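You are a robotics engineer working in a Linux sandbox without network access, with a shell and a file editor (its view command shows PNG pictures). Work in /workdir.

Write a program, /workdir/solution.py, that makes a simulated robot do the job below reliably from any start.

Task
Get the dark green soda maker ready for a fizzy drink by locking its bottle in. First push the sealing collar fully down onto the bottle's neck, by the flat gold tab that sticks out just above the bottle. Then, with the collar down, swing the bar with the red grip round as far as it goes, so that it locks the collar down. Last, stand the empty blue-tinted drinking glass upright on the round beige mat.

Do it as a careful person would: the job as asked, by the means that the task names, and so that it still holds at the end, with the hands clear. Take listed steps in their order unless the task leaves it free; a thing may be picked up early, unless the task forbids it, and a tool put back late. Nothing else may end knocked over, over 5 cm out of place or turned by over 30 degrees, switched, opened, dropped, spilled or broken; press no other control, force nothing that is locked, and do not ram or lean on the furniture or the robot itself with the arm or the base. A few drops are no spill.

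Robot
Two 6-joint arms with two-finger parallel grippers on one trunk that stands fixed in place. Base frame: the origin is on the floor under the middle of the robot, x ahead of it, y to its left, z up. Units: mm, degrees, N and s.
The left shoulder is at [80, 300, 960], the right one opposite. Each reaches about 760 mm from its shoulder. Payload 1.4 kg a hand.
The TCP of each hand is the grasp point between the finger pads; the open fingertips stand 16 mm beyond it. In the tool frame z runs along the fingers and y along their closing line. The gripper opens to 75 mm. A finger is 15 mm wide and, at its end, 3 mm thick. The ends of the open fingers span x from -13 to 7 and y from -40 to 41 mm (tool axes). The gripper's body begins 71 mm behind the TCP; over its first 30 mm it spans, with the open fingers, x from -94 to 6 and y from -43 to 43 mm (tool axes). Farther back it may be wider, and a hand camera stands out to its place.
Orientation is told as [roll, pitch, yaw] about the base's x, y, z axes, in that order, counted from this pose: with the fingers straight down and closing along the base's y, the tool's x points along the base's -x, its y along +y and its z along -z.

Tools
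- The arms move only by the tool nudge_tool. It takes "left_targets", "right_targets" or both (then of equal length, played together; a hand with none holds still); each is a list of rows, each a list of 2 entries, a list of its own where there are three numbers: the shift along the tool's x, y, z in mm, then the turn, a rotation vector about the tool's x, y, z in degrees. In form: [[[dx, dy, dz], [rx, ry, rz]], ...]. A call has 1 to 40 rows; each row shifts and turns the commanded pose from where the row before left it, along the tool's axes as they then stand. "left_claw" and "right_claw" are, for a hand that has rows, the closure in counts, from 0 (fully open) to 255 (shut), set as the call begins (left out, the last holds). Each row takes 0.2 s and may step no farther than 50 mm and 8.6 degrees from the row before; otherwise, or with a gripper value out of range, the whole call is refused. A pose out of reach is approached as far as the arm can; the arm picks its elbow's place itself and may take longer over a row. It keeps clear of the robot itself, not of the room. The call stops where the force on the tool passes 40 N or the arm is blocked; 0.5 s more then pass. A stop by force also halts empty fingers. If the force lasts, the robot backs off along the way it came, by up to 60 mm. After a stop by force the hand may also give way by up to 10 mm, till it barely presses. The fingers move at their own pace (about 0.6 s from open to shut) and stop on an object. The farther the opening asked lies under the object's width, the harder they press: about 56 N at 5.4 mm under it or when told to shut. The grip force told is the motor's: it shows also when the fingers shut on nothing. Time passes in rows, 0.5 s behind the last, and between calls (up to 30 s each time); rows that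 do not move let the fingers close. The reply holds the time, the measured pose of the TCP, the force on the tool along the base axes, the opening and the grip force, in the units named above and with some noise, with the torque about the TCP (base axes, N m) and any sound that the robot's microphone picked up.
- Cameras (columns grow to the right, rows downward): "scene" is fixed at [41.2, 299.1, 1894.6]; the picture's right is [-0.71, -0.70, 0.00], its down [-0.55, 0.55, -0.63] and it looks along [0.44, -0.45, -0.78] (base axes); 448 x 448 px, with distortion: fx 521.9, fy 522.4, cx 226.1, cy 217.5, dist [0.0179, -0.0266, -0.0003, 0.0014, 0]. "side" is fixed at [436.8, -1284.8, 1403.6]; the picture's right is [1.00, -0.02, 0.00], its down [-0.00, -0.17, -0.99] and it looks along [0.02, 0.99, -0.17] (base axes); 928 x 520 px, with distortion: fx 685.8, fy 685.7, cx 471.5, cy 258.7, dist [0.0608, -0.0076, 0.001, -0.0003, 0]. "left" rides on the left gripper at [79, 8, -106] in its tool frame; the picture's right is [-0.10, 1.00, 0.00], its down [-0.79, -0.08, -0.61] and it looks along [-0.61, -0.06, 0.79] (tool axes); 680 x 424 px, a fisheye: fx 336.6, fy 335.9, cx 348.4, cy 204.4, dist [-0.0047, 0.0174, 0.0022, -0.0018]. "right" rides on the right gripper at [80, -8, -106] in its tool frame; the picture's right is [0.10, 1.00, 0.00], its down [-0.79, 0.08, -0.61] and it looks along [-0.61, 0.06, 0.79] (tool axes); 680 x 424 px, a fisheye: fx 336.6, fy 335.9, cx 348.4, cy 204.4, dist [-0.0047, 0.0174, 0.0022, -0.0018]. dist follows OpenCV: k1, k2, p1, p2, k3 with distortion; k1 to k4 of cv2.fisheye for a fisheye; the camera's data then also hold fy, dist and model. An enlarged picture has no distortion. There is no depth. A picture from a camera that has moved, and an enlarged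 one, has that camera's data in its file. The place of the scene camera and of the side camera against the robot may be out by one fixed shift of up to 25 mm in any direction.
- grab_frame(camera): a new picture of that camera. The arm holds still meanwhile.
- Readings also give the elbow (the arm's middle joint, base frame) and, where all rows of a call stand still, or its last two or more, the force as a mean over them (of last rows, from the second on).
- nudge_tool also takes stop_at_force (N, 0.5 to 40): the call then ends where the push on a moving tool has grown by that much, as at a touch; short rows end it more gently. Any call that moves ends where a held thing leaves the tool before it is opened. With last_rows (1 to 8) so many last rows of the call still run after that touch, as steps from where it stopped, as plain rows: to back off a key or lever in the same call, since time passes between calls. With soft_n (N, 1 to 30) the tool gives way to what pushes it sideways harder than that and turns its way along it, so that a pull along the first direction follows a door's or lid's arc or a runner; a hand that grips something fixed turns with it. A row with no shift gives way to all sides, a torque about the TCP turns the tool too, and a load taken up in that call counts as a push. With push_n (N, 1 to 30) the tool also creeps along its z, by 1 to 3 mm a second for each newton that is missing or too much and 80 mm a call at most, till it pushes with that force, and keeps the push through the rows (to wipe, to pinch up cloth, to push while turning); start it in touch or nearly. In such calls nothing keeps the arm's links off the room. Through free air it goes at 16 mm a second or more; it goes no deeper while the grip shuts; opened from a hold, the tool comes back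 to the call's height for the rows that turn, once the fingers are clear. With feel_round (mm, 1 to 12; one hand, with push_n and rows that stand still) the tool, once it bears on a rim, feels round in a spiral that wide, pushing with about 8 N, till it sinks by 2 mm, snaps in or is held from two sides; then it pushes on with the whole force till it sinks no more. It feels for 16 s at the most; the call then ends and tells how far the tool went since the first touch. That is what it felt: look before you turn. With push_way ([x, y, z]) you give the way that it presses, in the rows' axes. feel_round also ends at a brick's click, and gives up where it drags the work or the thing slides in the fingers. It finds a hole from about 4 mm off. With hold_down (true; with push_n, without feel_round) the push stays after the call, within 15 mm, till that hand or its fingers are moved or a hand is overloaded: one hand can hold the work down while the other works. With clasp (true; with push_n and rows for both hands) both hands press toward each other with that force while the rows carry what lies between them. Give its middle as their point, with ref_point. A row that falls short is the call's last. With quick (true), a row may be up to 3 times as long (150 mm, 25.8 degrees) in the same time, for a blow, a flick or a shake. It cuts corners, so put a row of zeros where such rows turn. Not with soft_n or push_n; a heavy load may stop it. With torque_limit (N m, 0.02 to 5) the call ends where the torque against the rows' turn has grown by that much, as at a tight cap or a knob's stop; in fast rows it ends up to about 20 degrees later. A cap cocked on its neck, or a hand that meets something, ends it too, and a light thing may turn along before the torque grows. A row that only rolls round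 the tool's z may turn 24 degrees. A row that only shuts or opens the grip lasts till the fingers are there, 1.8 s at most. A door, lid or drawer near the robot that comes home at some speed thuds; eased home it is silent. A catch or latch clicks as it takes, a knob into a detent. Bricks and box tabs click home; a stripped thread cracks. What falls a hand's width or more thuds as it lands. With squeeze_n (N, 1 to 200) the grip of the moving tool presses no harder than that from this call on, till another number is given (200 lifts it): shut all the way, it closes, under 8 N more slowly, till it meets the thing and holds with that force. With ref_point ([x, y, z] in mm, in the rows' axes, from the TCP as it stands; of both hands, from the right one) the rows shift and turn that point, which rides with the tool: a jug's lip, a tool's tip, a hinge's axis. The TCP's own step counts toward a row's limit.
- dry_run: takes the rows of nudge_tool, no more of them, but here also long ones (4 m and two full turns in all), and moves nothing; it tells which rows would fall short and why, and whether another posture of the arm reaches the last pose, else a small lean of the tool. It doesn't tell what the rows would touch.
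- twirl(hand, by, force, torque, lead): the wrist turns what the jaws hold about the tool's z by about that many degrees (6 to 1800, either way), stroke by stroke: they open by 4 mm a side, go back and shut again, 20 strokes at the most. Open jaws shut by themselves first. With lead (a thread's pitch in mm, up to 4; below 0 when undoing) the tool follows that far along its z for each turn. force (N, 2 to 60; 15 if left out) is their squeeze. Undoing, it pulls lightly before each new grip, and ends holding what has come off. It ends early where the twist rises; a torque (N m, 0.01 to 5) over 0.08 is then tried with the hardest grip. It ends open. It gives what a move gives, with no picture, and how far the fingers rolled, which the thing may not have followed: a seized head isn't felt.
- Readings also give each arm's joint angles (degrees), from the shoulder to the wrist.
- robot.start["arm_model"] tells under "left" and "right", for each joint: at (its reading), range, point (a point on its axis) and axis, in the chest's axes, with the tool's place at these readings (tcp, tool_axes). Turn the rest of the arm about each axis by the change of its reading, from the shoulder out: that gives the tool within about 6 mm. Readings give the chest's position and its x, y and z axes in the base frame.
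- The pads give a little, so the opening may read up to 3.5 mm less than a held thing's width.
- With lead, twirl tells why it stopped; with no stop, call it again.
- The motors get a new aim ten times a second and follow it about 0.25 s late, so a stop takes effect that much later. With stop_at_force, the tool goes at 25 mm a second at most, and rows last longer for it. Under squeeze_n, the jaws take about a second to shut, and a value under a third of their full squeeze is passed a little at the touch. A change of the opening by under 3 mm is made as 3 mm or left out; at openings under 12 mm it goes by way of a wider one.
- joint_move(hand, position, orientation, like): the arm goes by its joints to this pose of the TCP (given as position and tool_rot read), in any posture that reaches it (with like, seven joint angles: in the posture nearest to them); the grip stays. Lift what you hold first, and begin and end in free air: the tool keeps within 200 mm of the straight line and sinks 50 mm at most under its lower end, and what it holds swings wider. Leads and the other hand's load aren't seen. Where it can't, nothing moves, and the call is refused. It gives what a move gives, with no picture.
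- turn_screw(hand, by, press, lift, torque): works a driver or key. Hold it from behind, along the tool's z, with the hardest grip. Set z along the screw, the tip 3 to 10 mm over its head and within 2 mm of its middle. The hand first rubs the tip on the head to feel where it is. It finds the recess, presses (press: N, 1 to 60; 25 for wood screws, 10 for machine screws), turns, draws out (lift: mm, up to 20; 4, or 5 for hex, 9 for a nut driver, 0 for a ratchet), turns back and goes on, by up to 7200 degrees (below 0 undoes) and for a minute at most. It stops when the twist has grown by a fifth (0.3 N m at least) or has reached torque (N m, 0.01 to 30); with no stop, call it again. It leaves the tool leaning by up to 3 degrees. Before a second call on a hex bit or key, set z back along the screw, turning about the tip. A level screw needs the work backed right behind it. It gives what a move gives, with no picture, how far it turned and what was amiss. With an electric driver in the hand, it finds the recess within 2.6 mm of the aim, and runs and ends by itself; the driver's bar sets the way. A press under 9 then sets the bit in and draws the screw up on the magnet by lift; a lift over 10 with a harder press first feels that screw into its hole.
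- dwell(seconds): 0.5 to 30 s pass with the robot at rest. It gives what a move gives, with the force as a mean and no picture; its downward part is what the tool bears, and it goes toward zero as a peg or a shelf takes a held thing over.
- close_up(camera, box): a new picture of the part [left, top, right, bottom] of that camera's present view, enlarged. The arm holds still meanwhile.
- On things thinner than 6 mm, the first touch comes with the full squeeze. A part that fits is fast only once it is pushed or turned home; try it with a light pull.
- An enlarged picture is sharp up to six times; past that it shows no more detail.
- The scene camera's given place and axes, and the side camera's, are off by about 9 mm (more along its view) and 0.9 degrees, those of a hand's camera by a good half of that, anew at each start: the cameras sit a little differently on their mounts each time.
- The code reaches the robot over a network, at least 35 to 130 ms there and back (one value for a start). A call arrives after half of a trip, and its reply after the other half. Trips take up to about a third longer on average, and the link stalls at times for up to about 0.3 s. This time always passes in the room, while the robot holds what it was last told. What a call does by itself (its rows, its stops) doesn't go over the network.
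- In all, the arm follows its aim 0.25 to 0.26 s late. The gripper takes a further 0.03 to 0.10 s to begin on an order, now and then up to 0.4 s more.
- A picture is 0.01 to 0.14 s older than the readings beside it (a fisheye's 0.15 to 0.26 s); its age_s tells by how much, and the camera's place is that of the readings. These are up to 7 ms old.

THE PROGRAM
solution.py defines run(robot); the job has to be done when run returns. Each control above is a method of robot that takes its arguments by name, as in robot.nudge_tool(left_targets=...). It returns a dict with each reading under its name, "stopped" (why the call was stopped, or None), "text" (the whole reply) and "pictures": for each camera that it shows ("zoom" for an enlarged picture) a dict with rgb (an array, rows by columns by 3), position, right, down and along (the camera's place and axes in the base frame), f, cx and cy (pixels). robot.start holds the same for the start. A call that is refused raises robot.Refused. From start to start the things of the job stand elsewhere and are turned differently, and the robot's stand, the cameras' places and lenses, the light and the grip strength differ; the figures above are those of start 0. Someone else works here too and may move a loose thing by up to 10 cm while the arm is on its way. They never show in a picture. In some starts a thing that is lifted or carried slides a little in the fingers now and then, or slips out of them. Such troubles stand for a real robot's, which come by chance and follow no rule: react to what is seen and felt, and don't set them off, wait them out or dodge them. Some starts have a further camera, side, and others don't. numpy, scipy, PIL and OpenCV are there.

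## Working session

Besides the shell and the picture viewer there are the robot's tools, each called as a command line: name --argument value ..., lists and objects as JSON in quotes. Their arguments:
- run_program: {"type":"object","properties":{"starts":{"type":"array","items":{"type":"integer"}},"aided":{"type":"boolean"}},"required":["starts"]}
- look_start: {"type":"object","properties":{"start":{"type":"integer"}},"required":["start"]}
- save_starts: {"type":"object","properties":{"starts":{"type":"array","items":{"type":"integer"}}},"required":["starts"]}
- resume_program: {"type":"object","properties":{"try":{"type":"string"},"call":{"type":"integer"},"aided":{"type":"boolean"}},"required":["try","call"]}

Start 0 reads:
time_s: 0.0
left_position: [303.4, 298.0, 1032.9]
left_tool_rot: [-0.2, 0.6, -0.7]
left_contact_force: [-0.9, -0.9, -0.1]
left_torque: [-0.04, 0.02, 0.0]
left_grip_width: 74.9
left_grip_force: 0.0
left_joint angles: [0.4, 4.9, 0.0, 87.5, 88.2, 89.8, -0.3]
left_elbow: [103.0, 300.0, 1223.1]
right_position: [243.7, -468.7, 1034.3]
right_tool_rot: [-2.0, -1.8, -0.1]
right_contact_force: [0.4, -0.4, 0.4]
right_torque: [-0.02, -0.01, 0.0]
right_grip_width: 74.9
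right_grip_force: 0.0
right_joint angles: [-36.2, 1.2, 0.0, 90.7, 85.5, 90.6, -36.1]
right_elbow: [80.9, -315.1, 1224.0]
chest position: [-0.2, -0.0, 960.1]
chest axes: [[1.0, 0.0, 0.0], [0.0, 1.0, 0.0], [0.0, 0.0, 1.0]]
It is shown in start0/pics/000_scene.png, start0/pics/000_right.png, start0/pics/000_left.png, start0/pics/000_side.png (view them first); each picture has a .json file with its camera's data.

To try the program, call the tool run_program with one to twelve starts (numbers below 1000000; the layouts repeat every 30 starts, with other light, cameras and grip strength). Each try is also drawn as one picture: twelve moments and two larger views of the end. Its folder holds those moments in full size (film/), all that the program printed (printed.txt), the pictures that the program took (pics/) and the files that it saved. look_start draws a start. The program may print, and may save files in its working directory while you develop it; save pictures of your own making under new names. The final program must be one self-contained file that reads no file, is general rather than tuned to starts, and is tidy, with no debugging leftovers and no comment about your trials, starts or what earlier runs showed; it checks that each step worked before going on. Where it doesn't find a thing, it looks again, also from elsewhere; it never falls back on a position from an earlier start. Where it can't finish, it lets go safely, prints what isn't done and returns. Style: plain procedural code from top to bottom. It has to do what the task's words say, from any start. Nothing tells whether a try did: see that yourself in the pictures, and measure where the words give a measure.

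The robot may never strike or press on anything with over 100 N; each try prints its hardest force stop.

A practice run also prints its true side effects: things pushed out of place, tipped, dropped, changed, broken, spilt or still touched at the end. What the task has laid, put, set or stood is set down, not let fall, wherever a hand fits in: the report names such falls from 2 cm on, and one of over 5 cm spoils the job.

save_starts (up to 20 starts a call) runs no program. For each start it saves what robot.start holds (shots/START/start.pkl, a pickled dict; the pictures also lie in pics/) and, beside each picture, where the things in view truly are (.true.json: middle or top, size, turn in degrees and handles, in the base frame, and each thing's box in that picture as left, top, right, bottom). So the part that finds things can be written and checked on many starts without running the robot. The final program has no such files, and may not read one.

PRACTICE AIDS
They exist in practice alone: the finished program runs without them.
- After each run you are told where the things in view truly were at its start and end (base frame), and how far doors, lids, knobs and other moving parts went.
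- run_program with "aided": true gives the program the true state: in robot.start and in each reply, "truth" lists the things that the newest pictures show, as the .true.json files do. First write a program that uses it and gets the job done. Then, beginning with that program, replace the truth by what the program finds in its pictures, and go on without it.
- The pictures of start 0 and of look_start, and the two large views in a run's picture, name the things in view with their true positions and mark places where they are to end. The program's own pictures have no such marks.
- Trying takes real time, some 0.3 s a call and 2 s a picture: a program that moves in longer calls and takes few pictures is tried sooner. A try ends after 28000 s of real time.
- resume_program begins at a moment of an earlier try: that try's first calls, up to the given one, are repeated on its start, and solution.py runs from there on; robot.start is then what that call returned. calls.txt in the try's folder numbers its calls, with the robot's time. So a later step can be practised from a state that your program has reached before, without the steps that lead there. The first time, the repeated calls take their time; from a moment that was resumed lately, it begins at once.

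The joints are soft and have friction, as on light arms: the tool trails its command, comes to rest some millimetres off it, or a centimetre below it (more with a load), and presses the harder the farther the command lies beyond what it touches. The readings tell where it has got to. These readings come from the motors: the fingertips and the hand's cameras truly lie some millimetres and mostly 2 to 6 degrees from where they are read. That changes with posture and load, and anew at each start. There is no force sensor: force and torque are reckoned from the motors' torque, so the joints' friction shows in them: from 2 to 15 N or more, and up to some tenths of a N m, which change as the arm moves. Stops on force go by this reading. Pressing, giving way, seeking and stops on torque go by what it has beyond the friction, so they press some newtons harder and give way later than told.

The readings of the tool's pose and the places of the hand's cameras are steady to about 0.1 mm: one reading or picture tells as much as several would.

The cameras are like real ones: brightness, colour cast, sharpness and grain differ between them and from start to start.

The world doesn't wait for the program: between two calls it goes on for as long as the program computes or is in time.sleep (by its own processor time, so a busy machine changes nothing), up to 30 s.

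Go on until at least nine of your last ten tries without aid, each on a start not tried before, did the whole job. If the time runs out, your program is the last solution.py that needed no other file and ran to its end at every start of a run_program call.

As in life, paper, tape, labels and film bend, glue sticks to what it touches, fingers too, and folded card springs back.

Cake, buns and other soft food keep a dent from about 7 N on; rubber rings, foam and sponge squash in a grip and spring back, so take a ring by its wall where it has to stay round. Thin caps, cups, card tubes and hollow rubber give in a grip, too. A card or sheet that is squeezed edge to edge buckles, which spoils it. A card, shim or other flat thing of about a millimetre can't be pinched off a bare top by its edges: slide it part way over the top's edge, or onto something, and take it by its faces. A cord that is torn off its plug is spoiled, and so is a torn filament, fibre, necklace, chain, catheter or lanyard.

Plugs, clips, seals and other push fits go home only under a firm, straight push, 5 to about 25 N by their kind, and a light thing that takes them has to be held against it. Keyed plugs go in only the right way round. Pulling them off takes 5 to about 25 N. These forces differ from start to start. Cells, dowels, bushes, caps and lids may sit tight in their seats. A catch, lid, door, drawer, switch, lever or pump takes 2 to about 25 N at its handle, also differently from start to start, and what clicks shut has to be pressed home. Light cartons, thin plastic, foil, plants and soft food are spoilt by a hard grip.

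```bash
cd /workdir; ls -laR . | head -50; cat start0/pics/*.json; nproc; python3 -c "import cv2,scipy,numpy;print(cv2.__version__,scipy.__version__,numpy.__version__)"; pip list 2>/dev/null
```

```text
.:
total 16
drwxr-xr-x  4 agent agent 4096 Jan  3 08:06 .
drwxr-xr-x 22 root  root  4096 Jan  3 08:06 ..
drwxr-xr-x  2 agent agent 4096 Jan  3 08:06 pics
drwxr-xr-x  3 agent agent 4096 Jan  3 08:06 start0

./pics:
total 8
drwxr-xr-x 2 agent agent 4096 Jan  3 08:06 .
drwxr-xr-x 4 agent agent 4096 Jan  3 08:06 ..

./start0:
total 12
drwxr-xr-x 3 agent agent 4096 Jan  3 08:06 .
drwxr-xr-x 4 agent agent 4096 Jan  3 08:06 ..
drwxr-xr-x 2 agent agent 4096 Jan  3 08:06 pics

./start0/pics:
total 1732
drwxr-xr-x 2 agent agent   4096 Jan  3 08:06 .
drwxr-xr-x 3 agent agent   4096 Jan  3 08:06 ..
-rw-r--r-- 1 agent agent    275 Jan  1  1970 000_left.json
-rw-r--r-- 1 agent agent 385543 Jan  1  1970 000_left.png
-rw-r--r-- 1 agent agent    273 Jan  1  1970 000_right.json
-rw-r--r-- 1 agent agent 380715 Jan  1  1970 000_right.png
-rw-r--r-- 1 agent agent    273 Jan  1  1970 000_scene.json
-rw-r--r-- 1 agent agent 339645 Jan  1  1970 000_scene.png
-rw-r--r-- 1 agent agent    275 Jan  1  1970 000_side.json
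-rw-r--r-- 1 agent agent 638482 Jan  1  1970 000_side.png
{"position": [224.6, 306.7, 1140.5], "right": [0.1097, 0.9939, -0.0051], "down": [0.7928, -0.0844, 0.6037], "along": [0.5996, -0.0704, -0.7971], "f": 336.6, "cx": 348.4, "cy": 204.4, "fy": 335.9, "dist": [-0.0047, 0.0174, 0.0022, -0.0018], "model": "fisheye", "age_s": 0.209}{"position": [160.7, -473.4, 1138.8], "right": [-0.0937, 0.9948, -0.0387], "down": [0.7676, 0.097, 0.6336], "along": [0.634, 0.0297, -0.7728], "f": 336.6, "cx": 348.4, "cy": 204.4, "fy": 335.9, "dist": [-0.0047, 0.0174, 0.0022, -0.0018], "model": "fisheye", "age_s": 0.161}{"position": [41.2, 299.1, 1894.6], "right": [-0.7092, -0.705, 0.0], "down": [-0.5488, 0.5522, -0.6276], "along": [0.4425, -0.4451, -0.7785], "f": 521.9, "cx": 226.1, "cy": 217.5, "fy": 522.4, "dist": [0.0179, -0.0266, -0.0003, 0.0014, 0], "model": "radial", "age_s": 0.04}{"position": [436.8, -1284.8, 1403.6], "right": [0.9998, -0.0223, 0.0], "down": [-0.0038, -0.1693, -0.9856], "along": [0.022, 0.9853, -0.1693], "f": 685.8, "cx": 471.5, "cy": 258.7, "fy": 685.7, "dist": [0.0608, -0.0076, 0.001, -0.0003, 0], "model": "radial", "age_s": 0.109}2
4.12.0 1.16.1 2.3.5
```

View /workdir/start0/pics/000_scene.png

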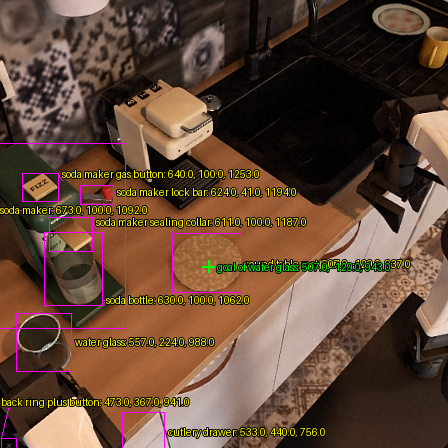

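View /workdir/start0/pics/000_right.png

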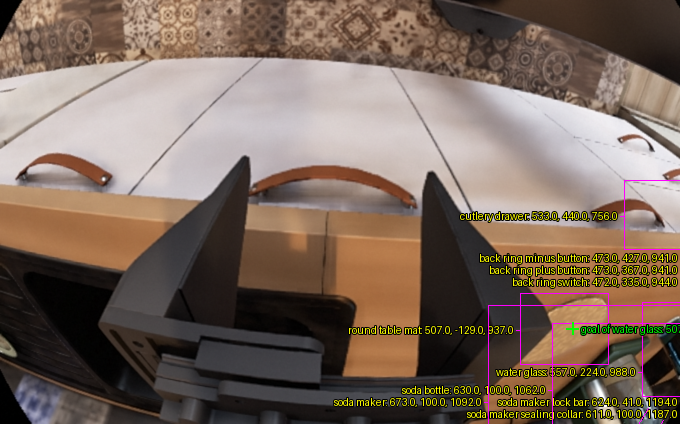

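View /workdir/start0/pics/000_left.png

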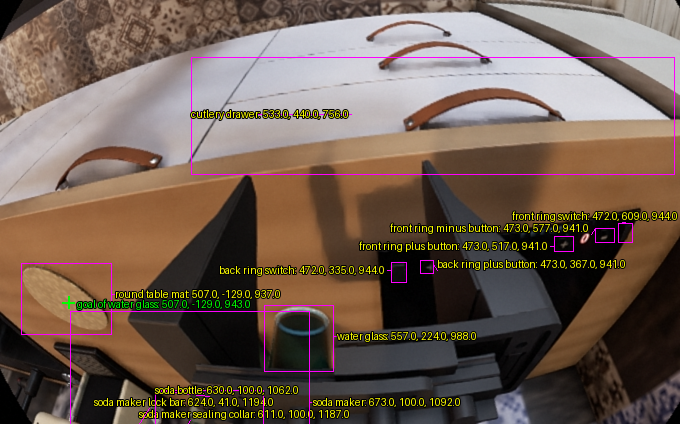

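View /workdir/start0/pics/000_side.png

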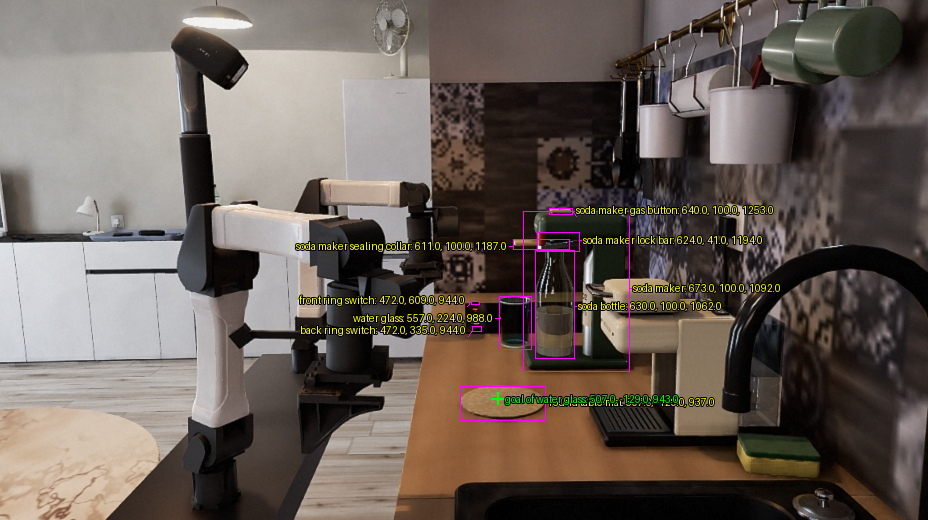

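save_starts --starts '[0,1,2,3,4,5,6,7,8,9,10,11,12,13,14,15,16,17,18,19]'

```text
shots/0: start.pkl, pics/000_scene.true.json, pics/000_right.true.json, pics/000_left.true.json, pics/000_side.true.json
shots/1: start.pkl, pics/000_scene.true.json, pics/000_right.true.json, pics/000_left.true.json, pics/000_side.true.json
shots/2: start.pkl, pics/000_scene.true.json, pics/000_right.true.json, pics/000_left.true.json, pics/000_side.true.json
shots/3: start.pkl, pics/000_scene.true.json, pics/000_right.true.json, pics/000_left.true.json, pics/000_side.true.json
shots/4: start.pkl, pics/000_scene.true.json, pics/000_right.true.json, pics/000_left.true.json, pics/000_side.true.json
shots/5: start.pkl, pics/000_scene.true.json, pics/000_right.true.json, pics/000_left.true.json, pics/000_side.true.json
shots/6: start.pkl, pics/000_scene.true.json, pics/000_right.true.json, pics/000_left.true.json, pics/000_side.true.json
shots/7: start.pkl, pics/000_scene.true.json, pics/000_right.true.json, pics/000_left.true.json, pics/000_side.true.json
shots/8: start.pkl, pics/000_scene.true.json, pics/000_right.true.json, pics/000_left.true.json, pics/000_side.true.json
shots/9: start.pkl, pics/000_scene.true.json, pics/000_right.true.json, pics/000_left.true.json, pics/000_side.true.json
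shots/10: start.pkl, pics/000_scene.true.json, pics/000_right.true.json, pics/000_left.true.json, pics/000_side.true.json
shots/11: start.pkl, pics/000_scene.true.json, pics/000_right.true.json, pics/000_left.true.json, pics/000_side.true.json
shots/12: start.pkl, pics/000_scene.true.json, pics/000_right.true.json, pics/000_left.true.json, pics/000_side.true.json
shots/13: start.pkl, pics/000_scene.true.json, pics/000_right.true.json, pics/000_left.true.json, pics/000_side.true.json
shots/14: start.pkl, pics/000_scene.true.json, pics/000_right.true.json, pics/000_left.true.json, pics/000_side.true.json
shots/15: start.pkl, pics/000_scene.true.json, pics/000_right.true.json, pics/000_left.true.json, pics/000_side.true.json
shots/16: start.pkl, pics/000_scene.true.json, pics/000_right.true.json, pics/000_left.true.json, pics/000_side.true.json
shots/17: start.pkl, pics/000_scene.true.json, pics/000_right.true.json, pics/000_left.true.json, pics/000_side.true.json
shots/18: start.pkl, pics/000_scene.true.json, pics/000_right.true.json, pics/000_left.true.json, pics/000_side.true.json
shots/19: start.pkl, pics/000_scene.true.json, pics/000_right.true.json, pics/000_left.true.json, pics/000_side.true.json
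```

save_starts --starts '[20,21,22,23,24,25,26,27,28,29]'

```text
shots/20: start.pkl, pics/000_scene.true.json, pics/000_right.true.json, pics/000_left.true.json, pics/000_side.true.json
shots/21: start.pkl, pics/000_scene.true.json, pics/000_right.true.json, pics/000_left.true.json, pics/000_side.true.json
shots/22: start.pkl, pics/000_scene.true.json, pics/000_right.true.json, pics/000_left.true.json, pics/000_side.true.json
shots/23: start.pkl, pics/000_scene.true.json, pics/000_right.true.json, pics/000_left.true.json, pics/000_side.true.json
shots/24: start.pkl, pics/000_scene.true.json, pics/000_right.true.json, pics/000_left.true.json, pics/000_side.true.json
shots/25: start.pkl, pics/000_scene.true.json, pics/000_right.true.json, pics/000_left.true.json, pics/000_side.true.json
shots/26: start.pkl, pics/000_scene.true.json, pics/000_right.true.json, pics/000_left.true.json, pics/000_side.true.json
shots/27: start.pkl, pics/000_scene.true.json, pics/000_right.true.json, pics/000_left.true.json, pics/000_side.true.json
shots/28: start.pkl, pics/000_scene.true.json, pics/000_right.true.json, pics/000_left.true.json, pics/000_side.true.json
shots/29: start.pkl, pics/000_scene.true.json, pics/000_right.true.json, pics/000_left.true.json, pics/000_side.true.json
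```

```bash
cd /workdir; ls shots/0 shots/0/pics; cat shots/0/pics/000_scene.true.json; echo; python3 -c "
import pickle
s=pickle.load(open('shots/0/start.pkl','rb'))
for k,v in s.items():
    if k=='pictures':
        for c,p in v.items(): print(c,{a:(b if a!='rgb' else b.shape) for a,b in p.items()})
    else: print(k,repr(v))
"
```

```text
shots/0:
pics
start.pkl

shots/0/pics:
000_left.json
000_left.png
000_left.true.json
000_right.json
000_right.png
000_right.true.json
000_scene.json
000_scene.png
000_scene.true.json
000_side.json
000_side.png
000_side.true.json
{"time_s": 0.0, "things": [{"name": "soda maker sealing collar", "centre": [611.0, 100.0, 1187.0], "handles": [[560.0, 100.0, 1189.0]], "moves": "slides", "axis": [0.0, 0.0, -1.0], "now": 0.3, "shut_open": [0.0, 8.0], "box": [49, 217, 92, 251]}, {"name": "soda maker lock bar", "centre": [624.0, 41.0, 1194.0], "handles": [[591.0, 14.0, 1210.0]], "moves": "turns", "axis": [0.0, 0.0, -1.0], "pivot": [668.0, 78.0, 1191.0], "now": 0.0, "shut_open": [0.0, 40.0], "box": [80, 185, 113, 204]}, {"name": "water glass", "centre": [557.0, 224.0, 988.0], "size": [74.0, 70.0, 105.0], "yaw": 16.0, "tilt": 0, "foot_top_z": [935.0, 1040.0], "box": [16, 313, 71, 371]}, {"name": "round table mat", "centre": [507.0, -129.0, 937.0], "size": [150.0, 150.0, 5.0], "yaw": 95.0, "tilt": 0, "foot_top_z": [935.0, 940.0], "box": [172, 233, 241, 292]}, {"name": "back ring switch", "centre": [472.0, 335.0, 944.0], "handles": [[472.0, 335.0, 947.0]], "moves": "turns", "axis": [0.0, 1.0, 0.0], "pivot": [473.0, 335.0, 940.0], "now": -8.0, "shut_open": [-8.0, 8.0]}, {"name": "back ring plus button", "centre": [473.0, 367.0, 941.0], "handles": [[473.0, 367.0, 942.0]], "moves": "slides", "axis": [0.0, 0.0, -1.0], "now": -0.0, "shut_open": [0.0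, 2.0], "box": [1, 438, 16, 449]}, {"name": "back ring minus button", "centre": [473.0, 427.0, 941.0], "handles": [[473.0, 427.0, 942.0]], "moves": "slides", "axis": [0.0, 0.0, -1.0], "now": -0.0, "shut_open": [0.0, 2.0]}, {"name": "front ring plus button", "centre": [473.0, 517.0, 941.0], "handles": [[473.0, 517.0, 942.0]], "moves": "slides", "axis": [0.0, 0.0, -1.0], "now": -0.0, "shut_open": [0.0, 2.0]}, {"name": "front ring minus button", "centre": [473.0, 577.0, 941.0], "handles": [[473.0, 577.0, 942.0]], "moves": "slides", "axis": [0.0, 0.0, -1.0], "now": -0.0, "shut_open": [0.0, 2.0]}, {"name": "front ring switch", "centre": [472.0, 609.0, 944.0], "handles": [[472.0, 609.0, 947.0]], "moves": "turns", "axis": [0.0, 1.0, 0.0], "pivot": [473.0, 609.0, 940.0], "now": -8.0, "shut_open": [-8.0, 8.0]}, {"name": "soda bottle", "centre": [630.0, 100.0, 1062.0], "size": [80.0, 80.0, 218.0], "yaw": -90.0, "tilt": 0, "foot_top_z": [953.0, 1171.0], "box": [44, 232, 102, 305]}, {"name": "cutlery drawer", "centre": [533.0, 440.0, 756.0], "handles": [[348.0, 450.0, 845.0]], "moves": "slides", "axis": [-1.0, 0.0, 0.0], "now": 0.0, "shut_open": [0.0, 377.0], "box": [122, 412, 164, 449]}, {"name": "soda maker", "centre": [673.0, 100.0, 1092.0], "size": [124.0, 205.0, 315.0], "yaw": -90.0, "tilt": 0, "foot_top_z": [935.0, 1250.0], "box": [-5, 143, 125, 328]}, {"name": "soda maker gas button", "centre": [640.0, 100.0, 1253.0], "handles": [[640.0, 100.0, 1257.0]], "moves": "slides", "axis": [0.0, 0.0, -1.0], "now": -0.0, "shut_open": [0.0, 2.0], "box": [22, 173, 58, 201]}]}
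stopped None
text 'time_s: 0.0\nleft_position: [303.4, 298.0, 1032.9]\nleft_tool_rot: [-0.2, 0.6, -0.7]\nleft_contact_force: [-0.9, -0.9, -0.1]\nleft_torque: [-0.04, 0.02, 0.0]\nleft_grip_width: 74.9\nleft_grip_force: 0.0\nleft_joint angles: [0.4, 4.9, 0.0, 87.5, 88.2, 89.8, -0.3]\nleft_elbow: [103.0, 300.0, 1223.1]\nright_position: [243.7, -468.7, 1034.3]\nright_tool_rot: [-2.0, -1.8, -0.1]\nright_contact_force: [0.4, -0.4, 0.4]\nright_torque: [-0.02, -0.01, 0.0]\nright_grip_width: 74.9\nright_grip_force: 0.0\nright_joint angles: [-36.2, 1.2, 0.0, 90.7, 85.5, 90.6, -36.1]\nright_elbow: [80.9, -315.1, 1224.0]\nchest position: [-0.2, -0.0, 960.1]\nchest axes: [[1.0, 0.0, 0.0], [0.0, 1.0, 0.0], [0.0, 0.0, 1.0]]'
time_s 0.0
left_position [303.4, 298.0, 1032.9]
left_tool_rot [-0.2, 0.6, -0.7]
left_contact_force [-0.9, -0.9, -0.1]
left_torque [-0.04, 0.02, 0.0]
left_grip_width 74.9
left_grip_force 0.0
left_joint angles [0.4, 4.9, 0.0, 87.5, 88.2, 89.8, -0.3]
left_elbow [103.0, 300.0, 1223.1]
right_position [243.7, -468.7, 1034.3]
right_tool_rot [-2.0, -1.8, -0.1]
right_contact_force [0.4, -0.4, 0.4]
right_torque [-0.02, -0.01, 0.0]
right_grip_width 74.9
right_grip_force 0.0
right_joint angles [-36.2, 1.2, 0.0, 90.7, 85.5, 90.6, -36.1]
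right_elbow [80.9, -315.1, 1224.0]
chest position [-0.2, -0.0, 960.1]
chest axes [[1.0, 0.0, 0.0], [0.0, 1.0, 0.0], [0.0, 0.0, 1.0]]
scene {'position': array([  41.2,  299.1, 1894.6]), 'right': array([-0.7092, -0.705 ,  0.    ]), 'down': array([-0.5488,  0.5522, -0.6276]), 'along': array([ 0.4425, -0.4451, -0.7785]), 'f': 521.9, 'cx': 226.1, 'cy': 217.5, 'fy': 522.4, 'dist': array([ 0.0179, -0.0266, -0.0003,  0.0014,  0.    ]), 'model': 'radial', 'age_s': 0.04, 'rgb': (448, 448, 3)}
right {'position': array([ 160.7, -473.4, 1138.8]), 'right': array([-0.0937,  0.9948, -0.0387]), 'down': array([0.7676, 0.097 , 0.6336]), 'along': array([ 0.634 ,  0.0297, -0.7728]), 'f': 336.6, 'cx': 348.4, 'cy': 204.4, 'fy': 335.9, 'dist': array([-0.0047,  0.0174,  0.0022, -0.0018]), 'model': 'fisheye', 'age_s': 0.161, 'rgb': (424, 680, 3)}
left {'position': array([ 224.6,  306.7, 1140.5]), 'right': array([ 0.1097,  0.9939, -0.0051]), 'down': array([ 0.7928, -0.0844,  0.6037]), 'along': array([ 0.5996, -0.0704, -0.7971]), 'f': 336.6, 'cx': 348.4, 'cy': 204.4, 'fy': 335.9, 'dist': array([-0.0047,  0.0174,  0.0022, -0.0018]), 'model': 'fisheye', 'age_s': 0.209, 'rgb': (424, 680, 3)}
side {'position': array([  436.8, -1284.8,  1403.6]), 'right': array([ 0.9998, -0.0223,  0.    ]), 'down': array([-0.0038, -0.1693, -0.9856]), 'along': array([ 0.022 ,  0.9853, -0.1693]), 'f': 685.8, 'cx': 471.5, 'cy': 258.7, 'fy': 685.7, 'dist': array([ 0.0608, -0.0076,  0.001 , -0.0003,  0.    ]), 'model': 'radial', 'age_s': 0.109, 'rgb': (520, 928, 3)}
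arm_model {'left': {'at': [0.41, 4.92, 0.0, 87.51, 88.19, 89.82, -0.27], 'range': [[-148.0, 173.0], [-88.0, 118.0], [0.0, 0.0], [2.0, 175.0], [-88.0, 88.0], [2.0, 178.0], [-118.0, 118.0]], 'point': [[60.0, 300.0, -40.9], [80.0, 299.8, 0.0], [80.0, 299.8, 0.0], [102.6, 299.7, 263.0], [349.9, 297.9, 312.6], [388.6, 297.7, 238.2], [348.8, 297.8, 203.3]], 'axis': [[0.0, 0.0, -1.0], [0.0071, 1.0, 0.0], [0.0, 0.0, 0.0], [0.0071, 1.0, 0.0], [0.0071, 1.0, 0.0], [0.9999, -0.0071, -0.0109], [0.0109, 0.0031, 0.9999]], 'slides': [False, False, False, False, False, False, False], 'tcp': [303.3, 298.0, 72.8], 'tool_axes': [[-0.9999, 0.0119, 0.0108], [0.0118, 0.9999, -0.0032], [-0.0109, -0.0031, -0.9999]]}, 'right': {'at': [-36.23, 1.18, 0.0, 90.71, 85.46, 90.55, -36.09], 'range': [[-148.0, 173.0], [-88.0, 118.0], [0.0, 0.0], [2.0, 175.0], [-88.0, 88.0], [2.0, 178.0], [-118.0, 118.0]], 'point': [[60.0, -300.0, -40.9], [76.1, -311.8, 0.0], [76.1, -311.8, 0.0], [80.5, -315.0, 263.9], [279.6, -460.9, 315.8], [314.2, -486.3, 243.7], [283.5, -464.2, 206.6]], 'axis': [[0.0, 0.0, 1.0], [0.5911, 0.8066, 0.0], [0.0, 0.0, 0.0], [0.5911, 0.8066, 0.0], [0.5911, 0.8066, 0.0], [-0.8058, 0.5904, -0.0463], [0.0316, -0.0351, -0.9989]], 'slides': [False, False, False, False, False, False, False], 'tcp': [243.7, -468.7, 74.4], 'tool_axes': [[-0.9995, 0.0022, -0.0317], [0.0034, 0.9994, -0.0351], [0.0316, -0.0351, -0.9989]]}}
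```

```bash
cd /workdir; cat > summ.py <<'E'
import pickle,json,glob,sys
import numpy as np
def truth(i):
    T={}
    for f in glob.glob(f'shots/{i}/pics/*.true.json'):
        for t in json.load(open(f))['things']: T[t['name']]=t
    return T
if __name__=='__main__':
  for i in range(30):
    s=pickle.load(open(f'shots/{i}/start.pkl','rb')); T=truth(i)
    m=T['soda maker'];c=T['soda maker sealing collar'];b=T['soda maker lock bar'];g=T['water glass'];t=T['round table mat']
    print(i,list(s['pictures']),'M',m['centre'],m['yaw'],m['size'],'tab',c['handles'][0],c['shut_open'],'bar',b['handles'][0],b['pivot'],b['axis'],b['shut_open'],b['now'])
    print('   G',g['centre'],g['size'],'mat',t['centre'],t['size'],'L',s['left_position'],'R',s['right_position'],'cam',s['pictures']['scene']['position'],s['pictures']['scene']['along'],s['pictures']['scene']['f'], s['chest position'])
    print('   ',[k for k in T if not k.startswith('soda') and 'ring' not in k])
E
python3 summ.py
python3 -c "
from PIL import Image
for k in range(3):
    W=Image.new('RGB',(448*4,448*3))
    for j in range(12):
        i=k*12+j
        if i<30: W.paste(Image.open(f'shots/{i}/pics/000_scene.png').resize((448,448)),(448*(j%4),448*(j//4)))
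    W.save(f'pics/scenes{k}.png')
"
```

```text
0 ['scene', 'right', 'left', 'side'] M [673.0, 100.0, 1092.0] -90.0 [124.0, 205.0, 315.0] tab [560.0, 100.0, 1189.0] [0.0, 8.0] bar [591.0, 14.0, 1210.0] [668.0, 78.0, 1191.0] [0.0, 0.0, -1.0] [0.0, 40.0] 0.0
   G [557.0, 224.0, 988.0] [74.0, 70.0, 105.0] mat [507.0, -129.0, 937.0] [150.0, 150.0, 5.0] L [303.4, 298.0, 1032.9] R [243.7, -468.7, 1034.3] cam [  41.2  299.1 1894.6] [ 0.4425 -0.4451 -0.7785] 521.9 [-0.2, -0.0, 960.1]
    ['water glass', 'round table mat', 'cutlery drawer']
1 ['scene', 'right', 'left', 'side'] M [673.0, 100.0, 1092.0] -90.0 [124.0, 205.0, 315.0] tab [560.0, 100.0, 1189.0] [0.0, 8.0] bar [591.0, 14.0, 1210.0] [668.0, 78.0, 1191.0] [0.0, 0.0, -1.0] [0.0, 40.0] 0.0
   G [557.0, 234.0, 988.0] [74.0, 70.0, 105.0] mat [685.0, -66.0, 937.0] [150.0, 150.0, 5.0] L [306.5, 299.8, 1033.1] R [237.0, -462.9, 1034.8] cam [  42.2 -751.8 2172.9] [ 0.2875  0.5209 -0.8037] 527.1 [0.2, 0.1, 959.8]
    ['water glass', 'round table mat', 'cutlery drawer']
2 ['scene', 'right', 'left', 'side'] M [673.0, 200.0, 1092.0] -90.0 [124.0, 205.0, 315.0] tab [560.0, 200.0, 1189.0] [0.0, 8.0] bar [591.0, 114.0, 1210.0] [668.0, 178.0, 1191.0] [0.0, 0.0, -1.0] [0.0, 40.0] 0.0
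   G [504.0, 315.0, 988.0] [74.0, 70.0, 105.0] mat [505.0, -28.0, 937.0] [150.0, 150.0, 5.0] L [304.9, 243.1, 1033.7] R [236.8, -463.2, 1034.8] cam [-267.8  430.6 2139.7] [ 0.5977 -0.2941 -0.7458] 610.6 [0.1, 0.0, 959.9]
    ['water glass', 'round table mat']Traceback (most recent call last):
  File "/workdir/summ.py", line 11, in <module>
    m=T['soda maker'];c=T['soda maker sealing collar'];b=T['soda maker lock bar'];g=T['water glass'];t=T['round table mat']
      ~^^^^^^^^^^^^^^
KeyError: 'soda maker'
```

View /workdir/pics/scenes0.png

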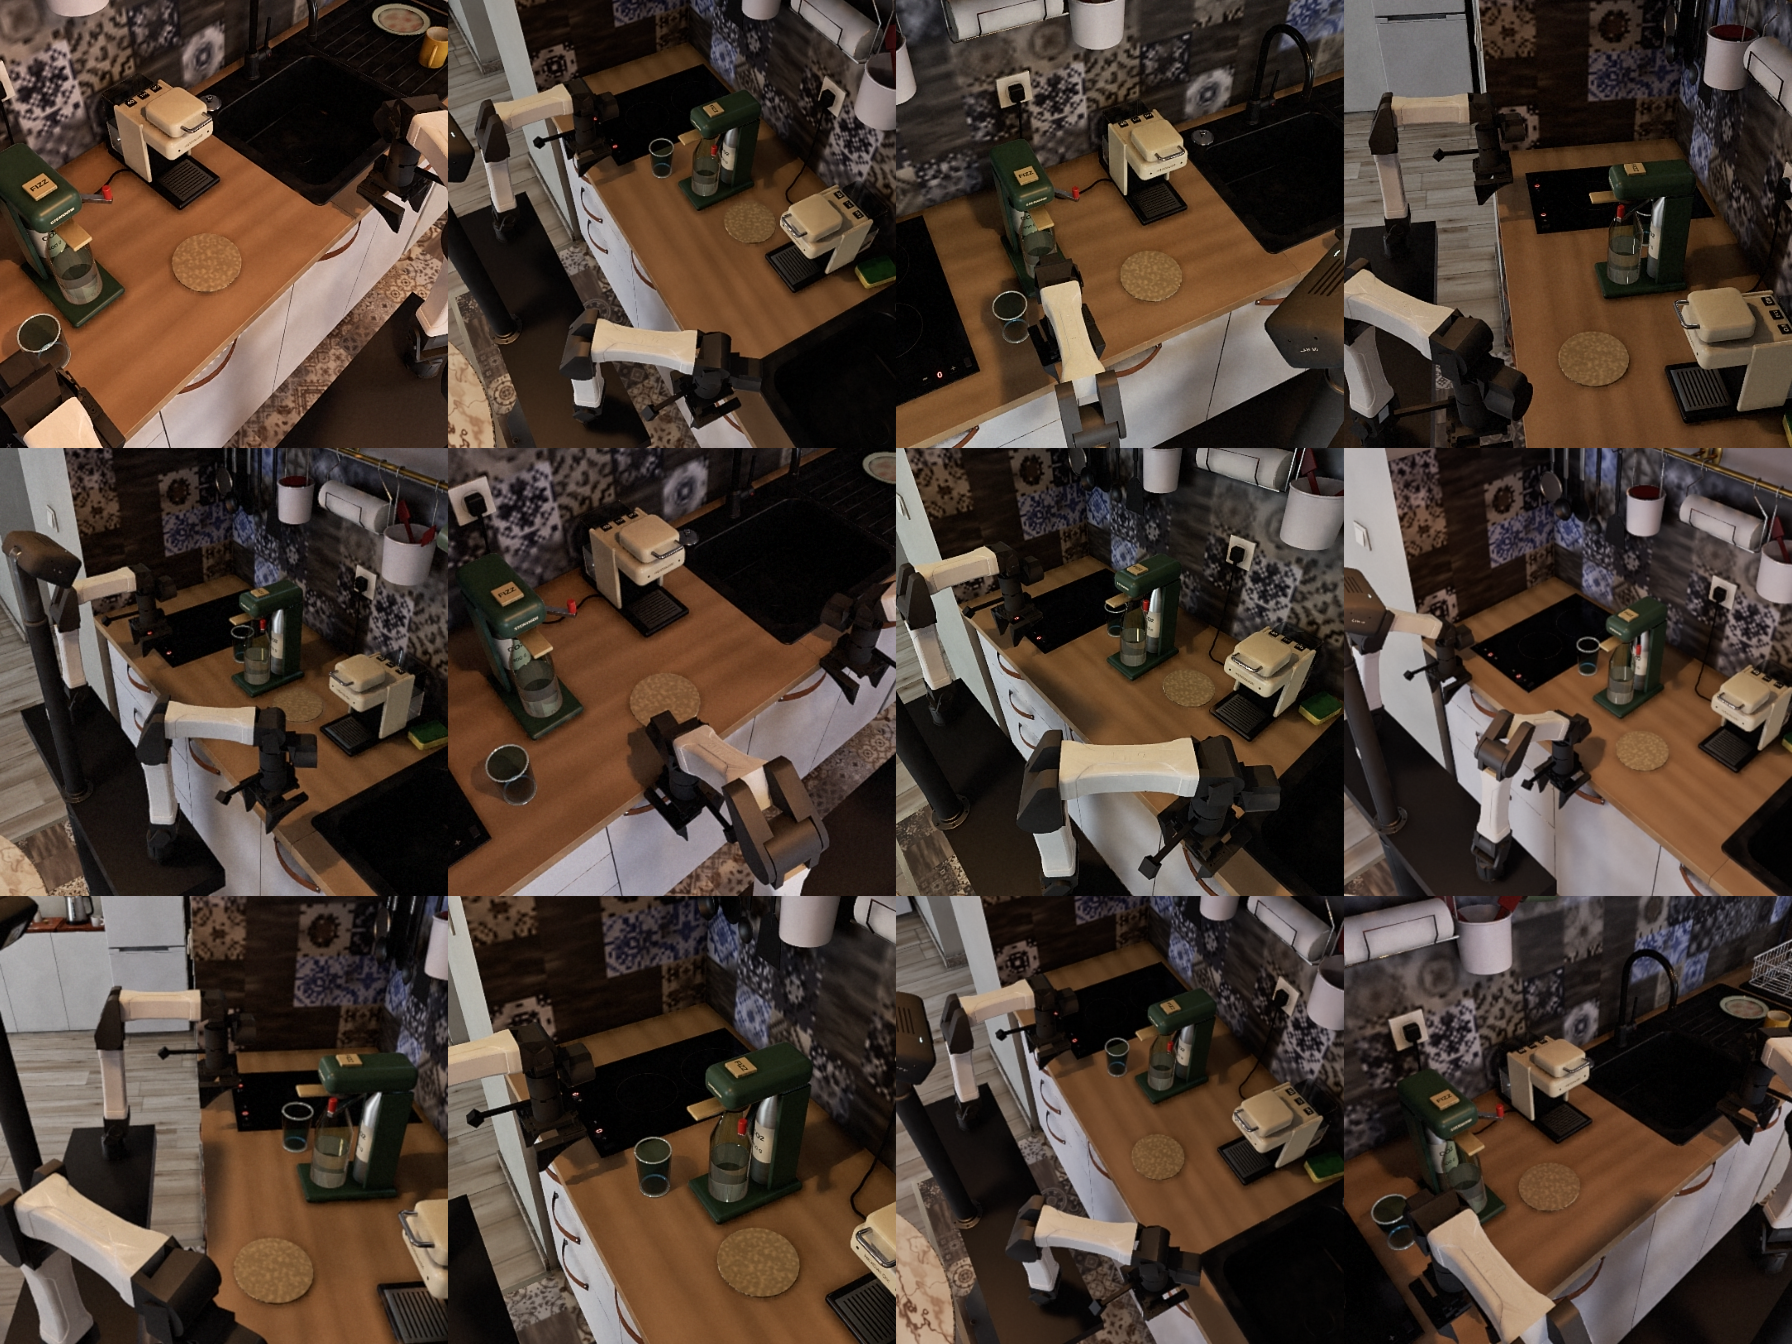

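```bash
cd /workdir; cat > summ.py <<'E'
import pickle,json,glob,sys
import numpy as np
def truth(i):
    T={}
    for f in glob.glob(f'shots/{i}/pics/*.true.json'):
        for t in json.load(open(f))['things']: T[t['name']]=t
    return T
if __name__=='__main__':
  for i in range(30):
    s=pickle.load(open(f'shots/{i}/start.pkl','rb')); T=truth(i)
    E={'centre':None,'yaw':None,'size':None,'handles':[None],'shut_open':None,'pivot':None,'axis':None,'now':None}
    m=T.get('soda maker',E);c=T.get('soda maker sealing collar',E);b=T.get('soda maker lock bar',E);g=T.get('water glass',E);t=T.get('round table mat',E)
    print(i,len(s['pictures']),'M',m['centre'],m['yaw'],'tab',c['handles'][0],c['shut_open'],'bar',b['handles'][0],b['pivot'],b['shut_open'],b['now'])
    print('   G',g['centre'],g['size'],'mat',t['centre'],t['size'],'L',s['left_position'],'R',s['right_position'],'cam',s['pictures']['scene']['position'],s['pictures']['scene']['f'], s['pictures']['side']['position'] if 'side' in s['pictures'] else None)
E
python3 summ.py
```

```text
0 4 M [673.0, 100.0, 1092.0] -90.0 tab [560.0, 100.0, 1189.0] [0.0, 8.0] bar [591.0, 14.0, 1210.0] [668.0, 78.0, 1191.0] [0.0, 40.0] 0.0
   G [557.0, 224.0, 988.0] [74.0, 70.0, 105.0] mat [507.0, -129.0, 937.0] [150.0, 150.0, 5.0] L [303.4, 298.0, 1032.9] R [243.7, -468.7, 1034.3] cam [  41.2  299.1 1894.6] 521.9 [  436.8 -1284.8  1403.6]
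1 4 M [673.0, 100.0, 1092.0] -90.0 tab [560.0, 100.0, 1189.0] [0.0, 8.0] bar [591.0, 14.0, 1210.0] [668.0, 78.0, 1191.0] [0.0, 40.0] 0.0
   G [557.0, 234.0, 988.0] [74.0, 70.0, 105.0] mat [685.0, -66.0, 937.0] [150.0, 150.0, 5.0] L [306.5, 299.8, 1033.1] R [237.0, -462.9, 1034.8] cam [  42.2 -751.8 2172.9] 527.1 [  151.  -1193.   1678.9]
2 4 M [673.0, 200.0, 1092.0] -90.0 tab [560.0, 200.0, 1189.0] [0.0, 8.0] bar [591.0, 114.0, 1210.0] [668.0, 178.0, 1191.0] [0.0, 40.0] 0.0
   G [504.0, 315.0, 988.0] [74.0, 70.0, 105.0] mat [505.0, -28.0, 937.0] [150.0, 150.0, 5.0] L [304.9, 243.1, 1033.7] R [236.8, -463.2, 1034.8] cam [-267.8  430.6 2139.7] 610.6 [ 446.4 -932.4 1375.6]
3 4 M None None tab [560.0, 0.0, 1189.0] [0.0, 8.0] bar [591.0, -86.0, 1210.0] [668.0, -22.0, 1191.0] [0.0, 40.0] 0.0
   G [726.0, 151.0, 988.0] [74.0, 70.0, 105.0] mat [513.0, -230.0, 937.0] [150.0, 150.0, 5.0] L [302.7, 299.9, 1032.6] R [236.5, -462.1, 1034.0] cam [  298.1 -1098.3  1943.2] 610.6 [ -341.3 -2546.3  2148.9]
4 4 M [623.0, 50.0, 1092.0] -90.0 tab [510.0, 50.0, 1189.0] [0.0, 8.0] bar [541.0, -36.0, 1210.0] [618.0, 28.0, 1191.0] [0.0, 40.0] 0.0
   G [618.0, 189.0, 988.0] [74.0, 70.0, 105.0] mat [618.0, -113.0, 937.0] [150.0, 150.0, 5.0] L [305.3, 302.1, 1032.7] R [237.2, -462.0, 1034.3] cam [ -277.7 -1247.7  2111.9] 610.6 [  320.8 -1701.2  1481. ]
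5 4 M None None tab [610.0, 350.0, 1189.0] [0.0, 8.0] bar [641.0, 264.0, 1210.0] [718.0, 328.0, 1191.0] [0.0, 40.0] 0.0
   G [547.0, 483.0, 988.0] [74.0, 70.0, 105.0] mat [535.0, 144.0, 937.0] [150.0, 150.0, 5.0] L [299.5, 245.3, 885.1] R [300.5, -246.0, 884.5] cam [  -3.5  544.1 1882.7] 538.4 [ 157.2 1003.2 1366.1]
6 4 M [623.0, 50.0, 1092.0] -90.0 tab [510.0, 50.0, 1189.0] [0.0, 8.0] bar [541.0, -36.0, 1210.0] [618.0, 28.0, 1191.0] [0.0, 40.0] 0.0
   G [645.0, 208.0, 988.0] [74.0, 70.0, 105.0] mat [632.0, -135.0, 937.0] [150.0, 150.0, 5.0] L [305.6, 302.2, 1032.9] R [237.2, -462.2, 1034.3] cam [ -38. -599. 1745.] 385.4 [-459.6 1207.3 1648.6]
7 4 M None None tab [610.0, -150.0, 1189.0] [0.0, 8.0] bar [641.0, -236.0, 1210.0] [718.0, -172.0, 1191.0] [0.0, 40.0] 0.0
   G [712.0, 23.0, 988.0] [74.0, 70.0, 105.0] mat [578.0, -335.0, 937.0] [150.0, 150.0, 5.0] L [312.9, 299.7, 888.2] R [306.6, -244.3, 886.2] cam [ -377.  -1043.3  2225.5] 610.6 [ -85.8 -695.  1513.9]
8 4 M [623.0, 50.0, 1092.0] -90.0 tab [510.0, 50.0, 1189.0] [0.0, 8.0] bar [541.0, -36.0, 1210.0] [618.0, 28.0, 1191.0] [0.0, 40.0] 0.0
   G [535.0, 200.0, 988.0] [74.0, 70.0, 105.0] mat [423.0, -178.0, 937.0] [150.0, 150.0, 5.0] L [305.5, 302.0, 1032.8] R [236.7, -462.2, 1034.3] cam [ 297.5 -784.8 1712.6] 491.0 [ -871.8 -1704.4  1744.3]
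9 4 M [673.0, 100.0, 1092.0] -90.0 tab [560.0, 100.0, 1189.0] [0.0, 8.0] bar [591.0, 14.0, 1210.0] [668.0, 78.0, 1191.0] [0.0, 40.0] 0.0
   G [511.0, 191.0, 988.0] [74.0, 70.0, 105.0] mat [596.0, -64.0, 937.0] [150.0, 150.0, 5.0] L [305.4, 299.6, 1032.7] R [237.1, -462.5, 1034.3] cam [ 153.9 -584.  1886. ] 610.6 [ 308.4 -941.3 1396.6]
10 4 M [673.0, 100.0, 1092.0] -90.0 tab [560.0, 100.0, 1189.0] [0.0, 8.0] bar [591.0, 14.0, 1210.0] [668.0, 78.0, 1191.0] [0.0, 40.0] 0.0
   G [542.0, 220.0, 988.0] [74.0, 70.0, 105.0] mat [493.0, -125.0, 937.0] [150.0, 150.0, 5.0] L [306.1, 299.4, 1032.9] R [234.9, -460.3, 1034.2] cam [  37.1 -746.2 2180.7] 516.6 [-266.4 1316.5 1682.3]
11 4 M [623.0, 150.0, 1092.0] -90.0 tab [510.0, 150.0, 1189.0] [0.0, 8.0] bar [541.0, 64.0, 1210.0] [618.0, 128.0, 1191.0] [0.0, 40.0] 0.0
   G [611.0, 305.0, 988.0] [74.0, 70.0, 105.0] mat [508.0, -27.0, 937.0] [150.0, 150.0, 5.0] L [305.9, 300.1, 1032.9] R [237.1, -462.6, 1034.6] cam [ -56.2  427.1 1794. ] 447.2 [-576.2  580.  1572.7]
12 4 M [623.0, 50.0, 1092.0] -90.0 tab [510.0, 50.0, 1189.0] [0.0, 8.0] bar [541.0, -36.0, 1210.0] [618.0, 28.0, 1191.0] [0.0, 40.0] 0.0
   G [445.0, 230.0, 988.0] [74.0, 70.0, 105.0] mat [464.0, -107.0, 937.0] [150.0, 150.0, 5.0] L [306.0, 301.7, 1032.9] R [237.0, -462.4, 1034.4] cam [ -66.9 -752.1 2116.6] 546.3 [  489.7 -1275.   1417.9]
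13 4 M [623.0, 50.0, 1092.0] -90.0 tab [510.0, 50.0, 1189.0] [0.0, 8.0] bar [541.0, -36.0, 1210.0] [618.0, 28.0, 1191.0] [0.0, 40.0] 0.0
   G [633.0, 176.0, 988.0] [74.0, 70.0, 105.0] mat [526.0, -115.0, 937.0] [150.0, 150.0, 5.0] L [305.7, 302.3, 1032.8] R [237.5, -462.2, 1034.5] cam [  44.7  319.2 1896.5] 522.9 [ -157.  -1575.3  1505.7]
14 4 M [673.0, 200.0, 1092.0] -90.0 tab [560.0, 200.0, 1189.0] [0.0, 8.0] bar [591.0, 114.0, 1210.0] [668.0, 178.0, 1191.0] [0.0, 40.0] 0.0
   G [553.0, 328.0, 988.0] [74.0, 70.0, 105.0] mat [466.0, -25.0, 937.0] [150.0, 150.0, 5.0] L [305.8, 302.3, 1033.3] R [237.2, -462.8, 1034.5] cam [-227.6  395.6 1668.2] 563.1 [ 594.8 -871.2 1538.2]
15 4 M [673.0, 100.0, 1092.0] -90.0 tab [560.0, 100.0, 1189.0] [0.0, 8.0] bar [591.0, 14.0, 1210.0] [668.0, 78.0, 1191.0] [0.0, 40.0] 0.0
   G [540.0, 229.0, 988.0] [74.0, 70.0, 105.0] mat [507.0, -138.0, 937.0] [150.0, 150.0, 5.0] L [305.1, 299.0, 1033.3] R [236.4, -462.6, 1034.5] cam [ 126.9 -540.9 1900.1] 366.7 [ 497.4 -947.4 1347.6]
16 4 M None None tab [560.0, 0.0, 1189.0] [0.0, 8.0] bar [591.0, -86.0, 1210.0] [668.0, -22.0, 1191.0] [0.0, 40.0] 0.0
   G [569.0, 165.0, 988.0] [74.0, 70.0, 105.0] mat [482.0, -163.0, 937.0] [150.0, 150.0, 5.0] L [306.2, 298.0, 1033.2] R [237.0, -462.6, 1034.4] cam [ -33.4 -590.6 1761.8] 385.9 [ 335.  -945.7 1342.1]
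17 4 M [623.0, 50.0, 1092.0] -90.0 tab [510.0, 50.0, 1189.0] [0.0, 8.0] bar [541.0, -36.0, 1210.0] [618.0, 28.0, 1191.0] [0.0, 40.0] 0.0
   G [440.0, 228.0, 988.0] [74.0, 70.0, 105.0] mat [473.0, -190.0, 937.0] [150.0, 150.0, 5.0] L [302.9, 302.2, 1032.8] R [237.2, -462.2, 1034.5] cam [  79.2 -559.6 1867.6] 382.3 [ 592.9 -861.3 1548.1]
18 4 M None None tab [510.0, -50.0, 1189.0] [0.0, 8.0] bar [541.0, -136.0, 1210.0] [618.0, -72.0, 1191.0] [0.0, 40.0] 0.0
   G [530.0, 110.0, 988.0] [74.0, 70.0, 105.0] mat [484.0, -227.0, 937.0] [150.0, 150.0, 5.0] L [305.8, 300.4, 1032.6] R [236.6, -462.9, 1034.3] cam [ -90.1 -573.9 1727.4] 400.5 [ 522.3 -883.1 1526.8]
19 4 M [623.0, 50.0, 1092.0] -90.0 tab [510.0, 50.0, 1189.0] [0.0, 8.0] bar [541.0, -36.0, 1210.0] [618.0, 28.0, 1191.0] [0.0, 40.0] 0.0
   G [650.0, 201.0, 988.0] [74.0, 70.0, 105.0] mat [634.0, -137.0, 937.0] [150.0, 150.0, 5.0] L [305.6, 302.1, 1033.1] R [237.2, -462.0, 1034.5] cam [ 158.4 -612.8 1864.5] 610.6 [ 575.7  201.5 2062.1]
20 4 M [673.0, 100.0, 1092.0] -90.0 tab [560.0, 100.0, 1189.0] [0.0, 8.0] bar [591.0, 14.0, 1210.0] [668.0, 78.0, 1191.0] [0.0, 40.0] 0.0
   G [562.0, 236.0, 988.0] [74.0, 70.0, 105.0] mat [643.0, -89.0, 937.0] [150.0, 150.0, 5.0] L [305.3, 298.3, 1032.3] R [237.1, -463.8, 1034.8] cam [ 420.8 -812.  1723.9] 610.6 [ -240.  -1420.7  1834.9]
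21 4 M None None tab [510.0, -50.0, 1189.0] [0.0, 8.0] bar [541.0, -136.0, 1210.0] [618.0, -72.0, 1191.0] [0.0, 40.0] 0.0
   G [668.0, 109.0, 988.0] [74.0, 70.0, 105.0] mat [432.0, -277.0, 937.0] [150.0, 150.0, 5.0] L [305.3, 302.2, 1033.2] R [239.5, -464.5, 1034.6] cam [  -5.9 -445.7 1872.4] 420.3 [  377.8 -1203.1  1702.2]
22 4 M None None tab [510.0, -50.0, 1189.0] [0.0, 8.0] bar [541.0, -136.0, 1210.0] [618.0, -72.0, 1191.0] [0.0, 40.0] 0.0
   G [441.0, 71.0, 988.0] [74.0, 70.0, 105.0] mat [566.0, -213.0, 937.0] [150.0, 150.0, 5.0] L [305.4, 302.1, 1033.0] R [236.4, -462.0, 1034.3] cam [ -38.  -605.3 1745. ] 397.2 [ 596.8 -902.2 1506.5]
23 4 M [673.0, 100.0, 1092.0] -90.0 tab [560.0, 100.0, 1189.0] [0.0, 8.0] bar [591.0, 14.0, 1210.0] [668.0, 78.0, 1191.0] [0.0, 40.0] 0.0
   G [499.0, 243.0, 988.0] [74.0, 70.0, 105.0] mat [550.0, -65.0, 937.0] [150.0, 150.0, 5.0] L [305.6, 300.4, 1033.5] R [236.4, -463.0, 1034.5] cam [ 210.7 -612.6 1880.7] 610.6 [  374.7 -1680.6  1520. ]
24 4 M None None tab [610.0, 450.0, 1189.0] [0.0, 8.0] bar [641.0, 364.0, 1210.0] [718.0, 428.0, 1191.0] [0.0, 40.0] 0.0
   G [587.0, 611.0, 988.0] [74.0, 70.0, 105.0] mat [594.0, 231.0, 937.0] [150.0, 150.0, 5.0] L [300.7, 245.7, 884.8] R [299.4, -246.3, 884.4] cam [-313.7  574.9 2193.1] 580.2 [-345.6  677.8 1424.1]
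25 4 M None None tab [610.0, -150.0, 1189.0] [0.0, 8.0] bar [641.0, -236.0, 1210.0] [718.0, -172.0, 1191.0] [0.0, 40.0] 0.0
   G [766.0, 27.0, 988.0] [74.0, 70.0, 105.0] mat [575.0, -357.0, 937.0] [150.0, 150.0, 5.0] L [299.7, 244.3, 885.6] R [296.9, -245.0, 884.5] cam [-126.5 -577.7 1639.2] 451.8 [ -317.3 -1435.4  1771.7]
26 4 M [673.0, 100.0, 1092.0] -90.0 tab [560.0, 100.0, 1189.0] [0.0, 8.0] bar [591.0, 14.0, 1210.0] [668.0, 78.0, 1191.0] [0.0, 40.0] 0.0
   G [598.0, 277.0, 988.0] [74.0, 70.0, 105.0] mat [522.0, -106.0, 937.0] [150.0, 150.0, 5.0] L [305.3, 299.2, 1032.5] R [236.6, -462.4, 1034.4] cam [ 315.2 -822.4 1676. ] 553.8 [  468.7 -1677.7  1543.8]
27 4 M None None tab [560.0, 0.0, 1189.0] [0.0, 8.0] bar [591.0, -86.0, 1210.0] [668.0, -22.0, 1191.0] [0.0, 40.0] 0.0
   G [662.0, 156.0, 988.0] [74.0, 70.0, 105.0] mat [680.0, -162.0, 937.0] [150.0, 150.0, 5.0] L [305.5, 300.4, 1033.1] R [236.5, -462.7, 1034.4] cam [ 4.0000e-01 -5.3350e+02  1.8315e+03] 389.6 [  -46.4 -1108.3  1706.9]
28 4 M [623.0, 50.0, 1092.0] -90.0 tab [510.0, 50.0, 1189.0] [0.0, 8.0] bar [541.0, -36.0, 1210.0] [618.0, 28.0, 1191.0] [0.0, 40.0] 0.0
   G [668.0, 196.0, 988.0] [74.0, 70.0, 105.0] mat [567.0, -120.0, 937.0] [150.0, 150.0, 5.0] L [306.2, 302.7, 1033.4] R [236.6, -463.1, 1034.6] cam [  46.3  344.  1880.3] 497.9 [  202.7 -1229.   1609.7]
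29 4 M None None tab [510.0, -50.0, 1189.0] [0.0, 8.0] bar [541.0, -136.0, 1210.0] [618.0, -72.0, 1191.0] [0.0, 40.0] 0.0
   G [566.0, 92.0, 988.0] [74.0, 70.0, 105.0] mat [449.0, -218.0, 937.0] [150.0, 150.0, 5.0] L [306.3, 302.6, 1033.3] R [237.1, -462.8, 1034.7] cam [-155. -491. 1734.] 599.2 [ 519.2 -869.6 1543.9]
```

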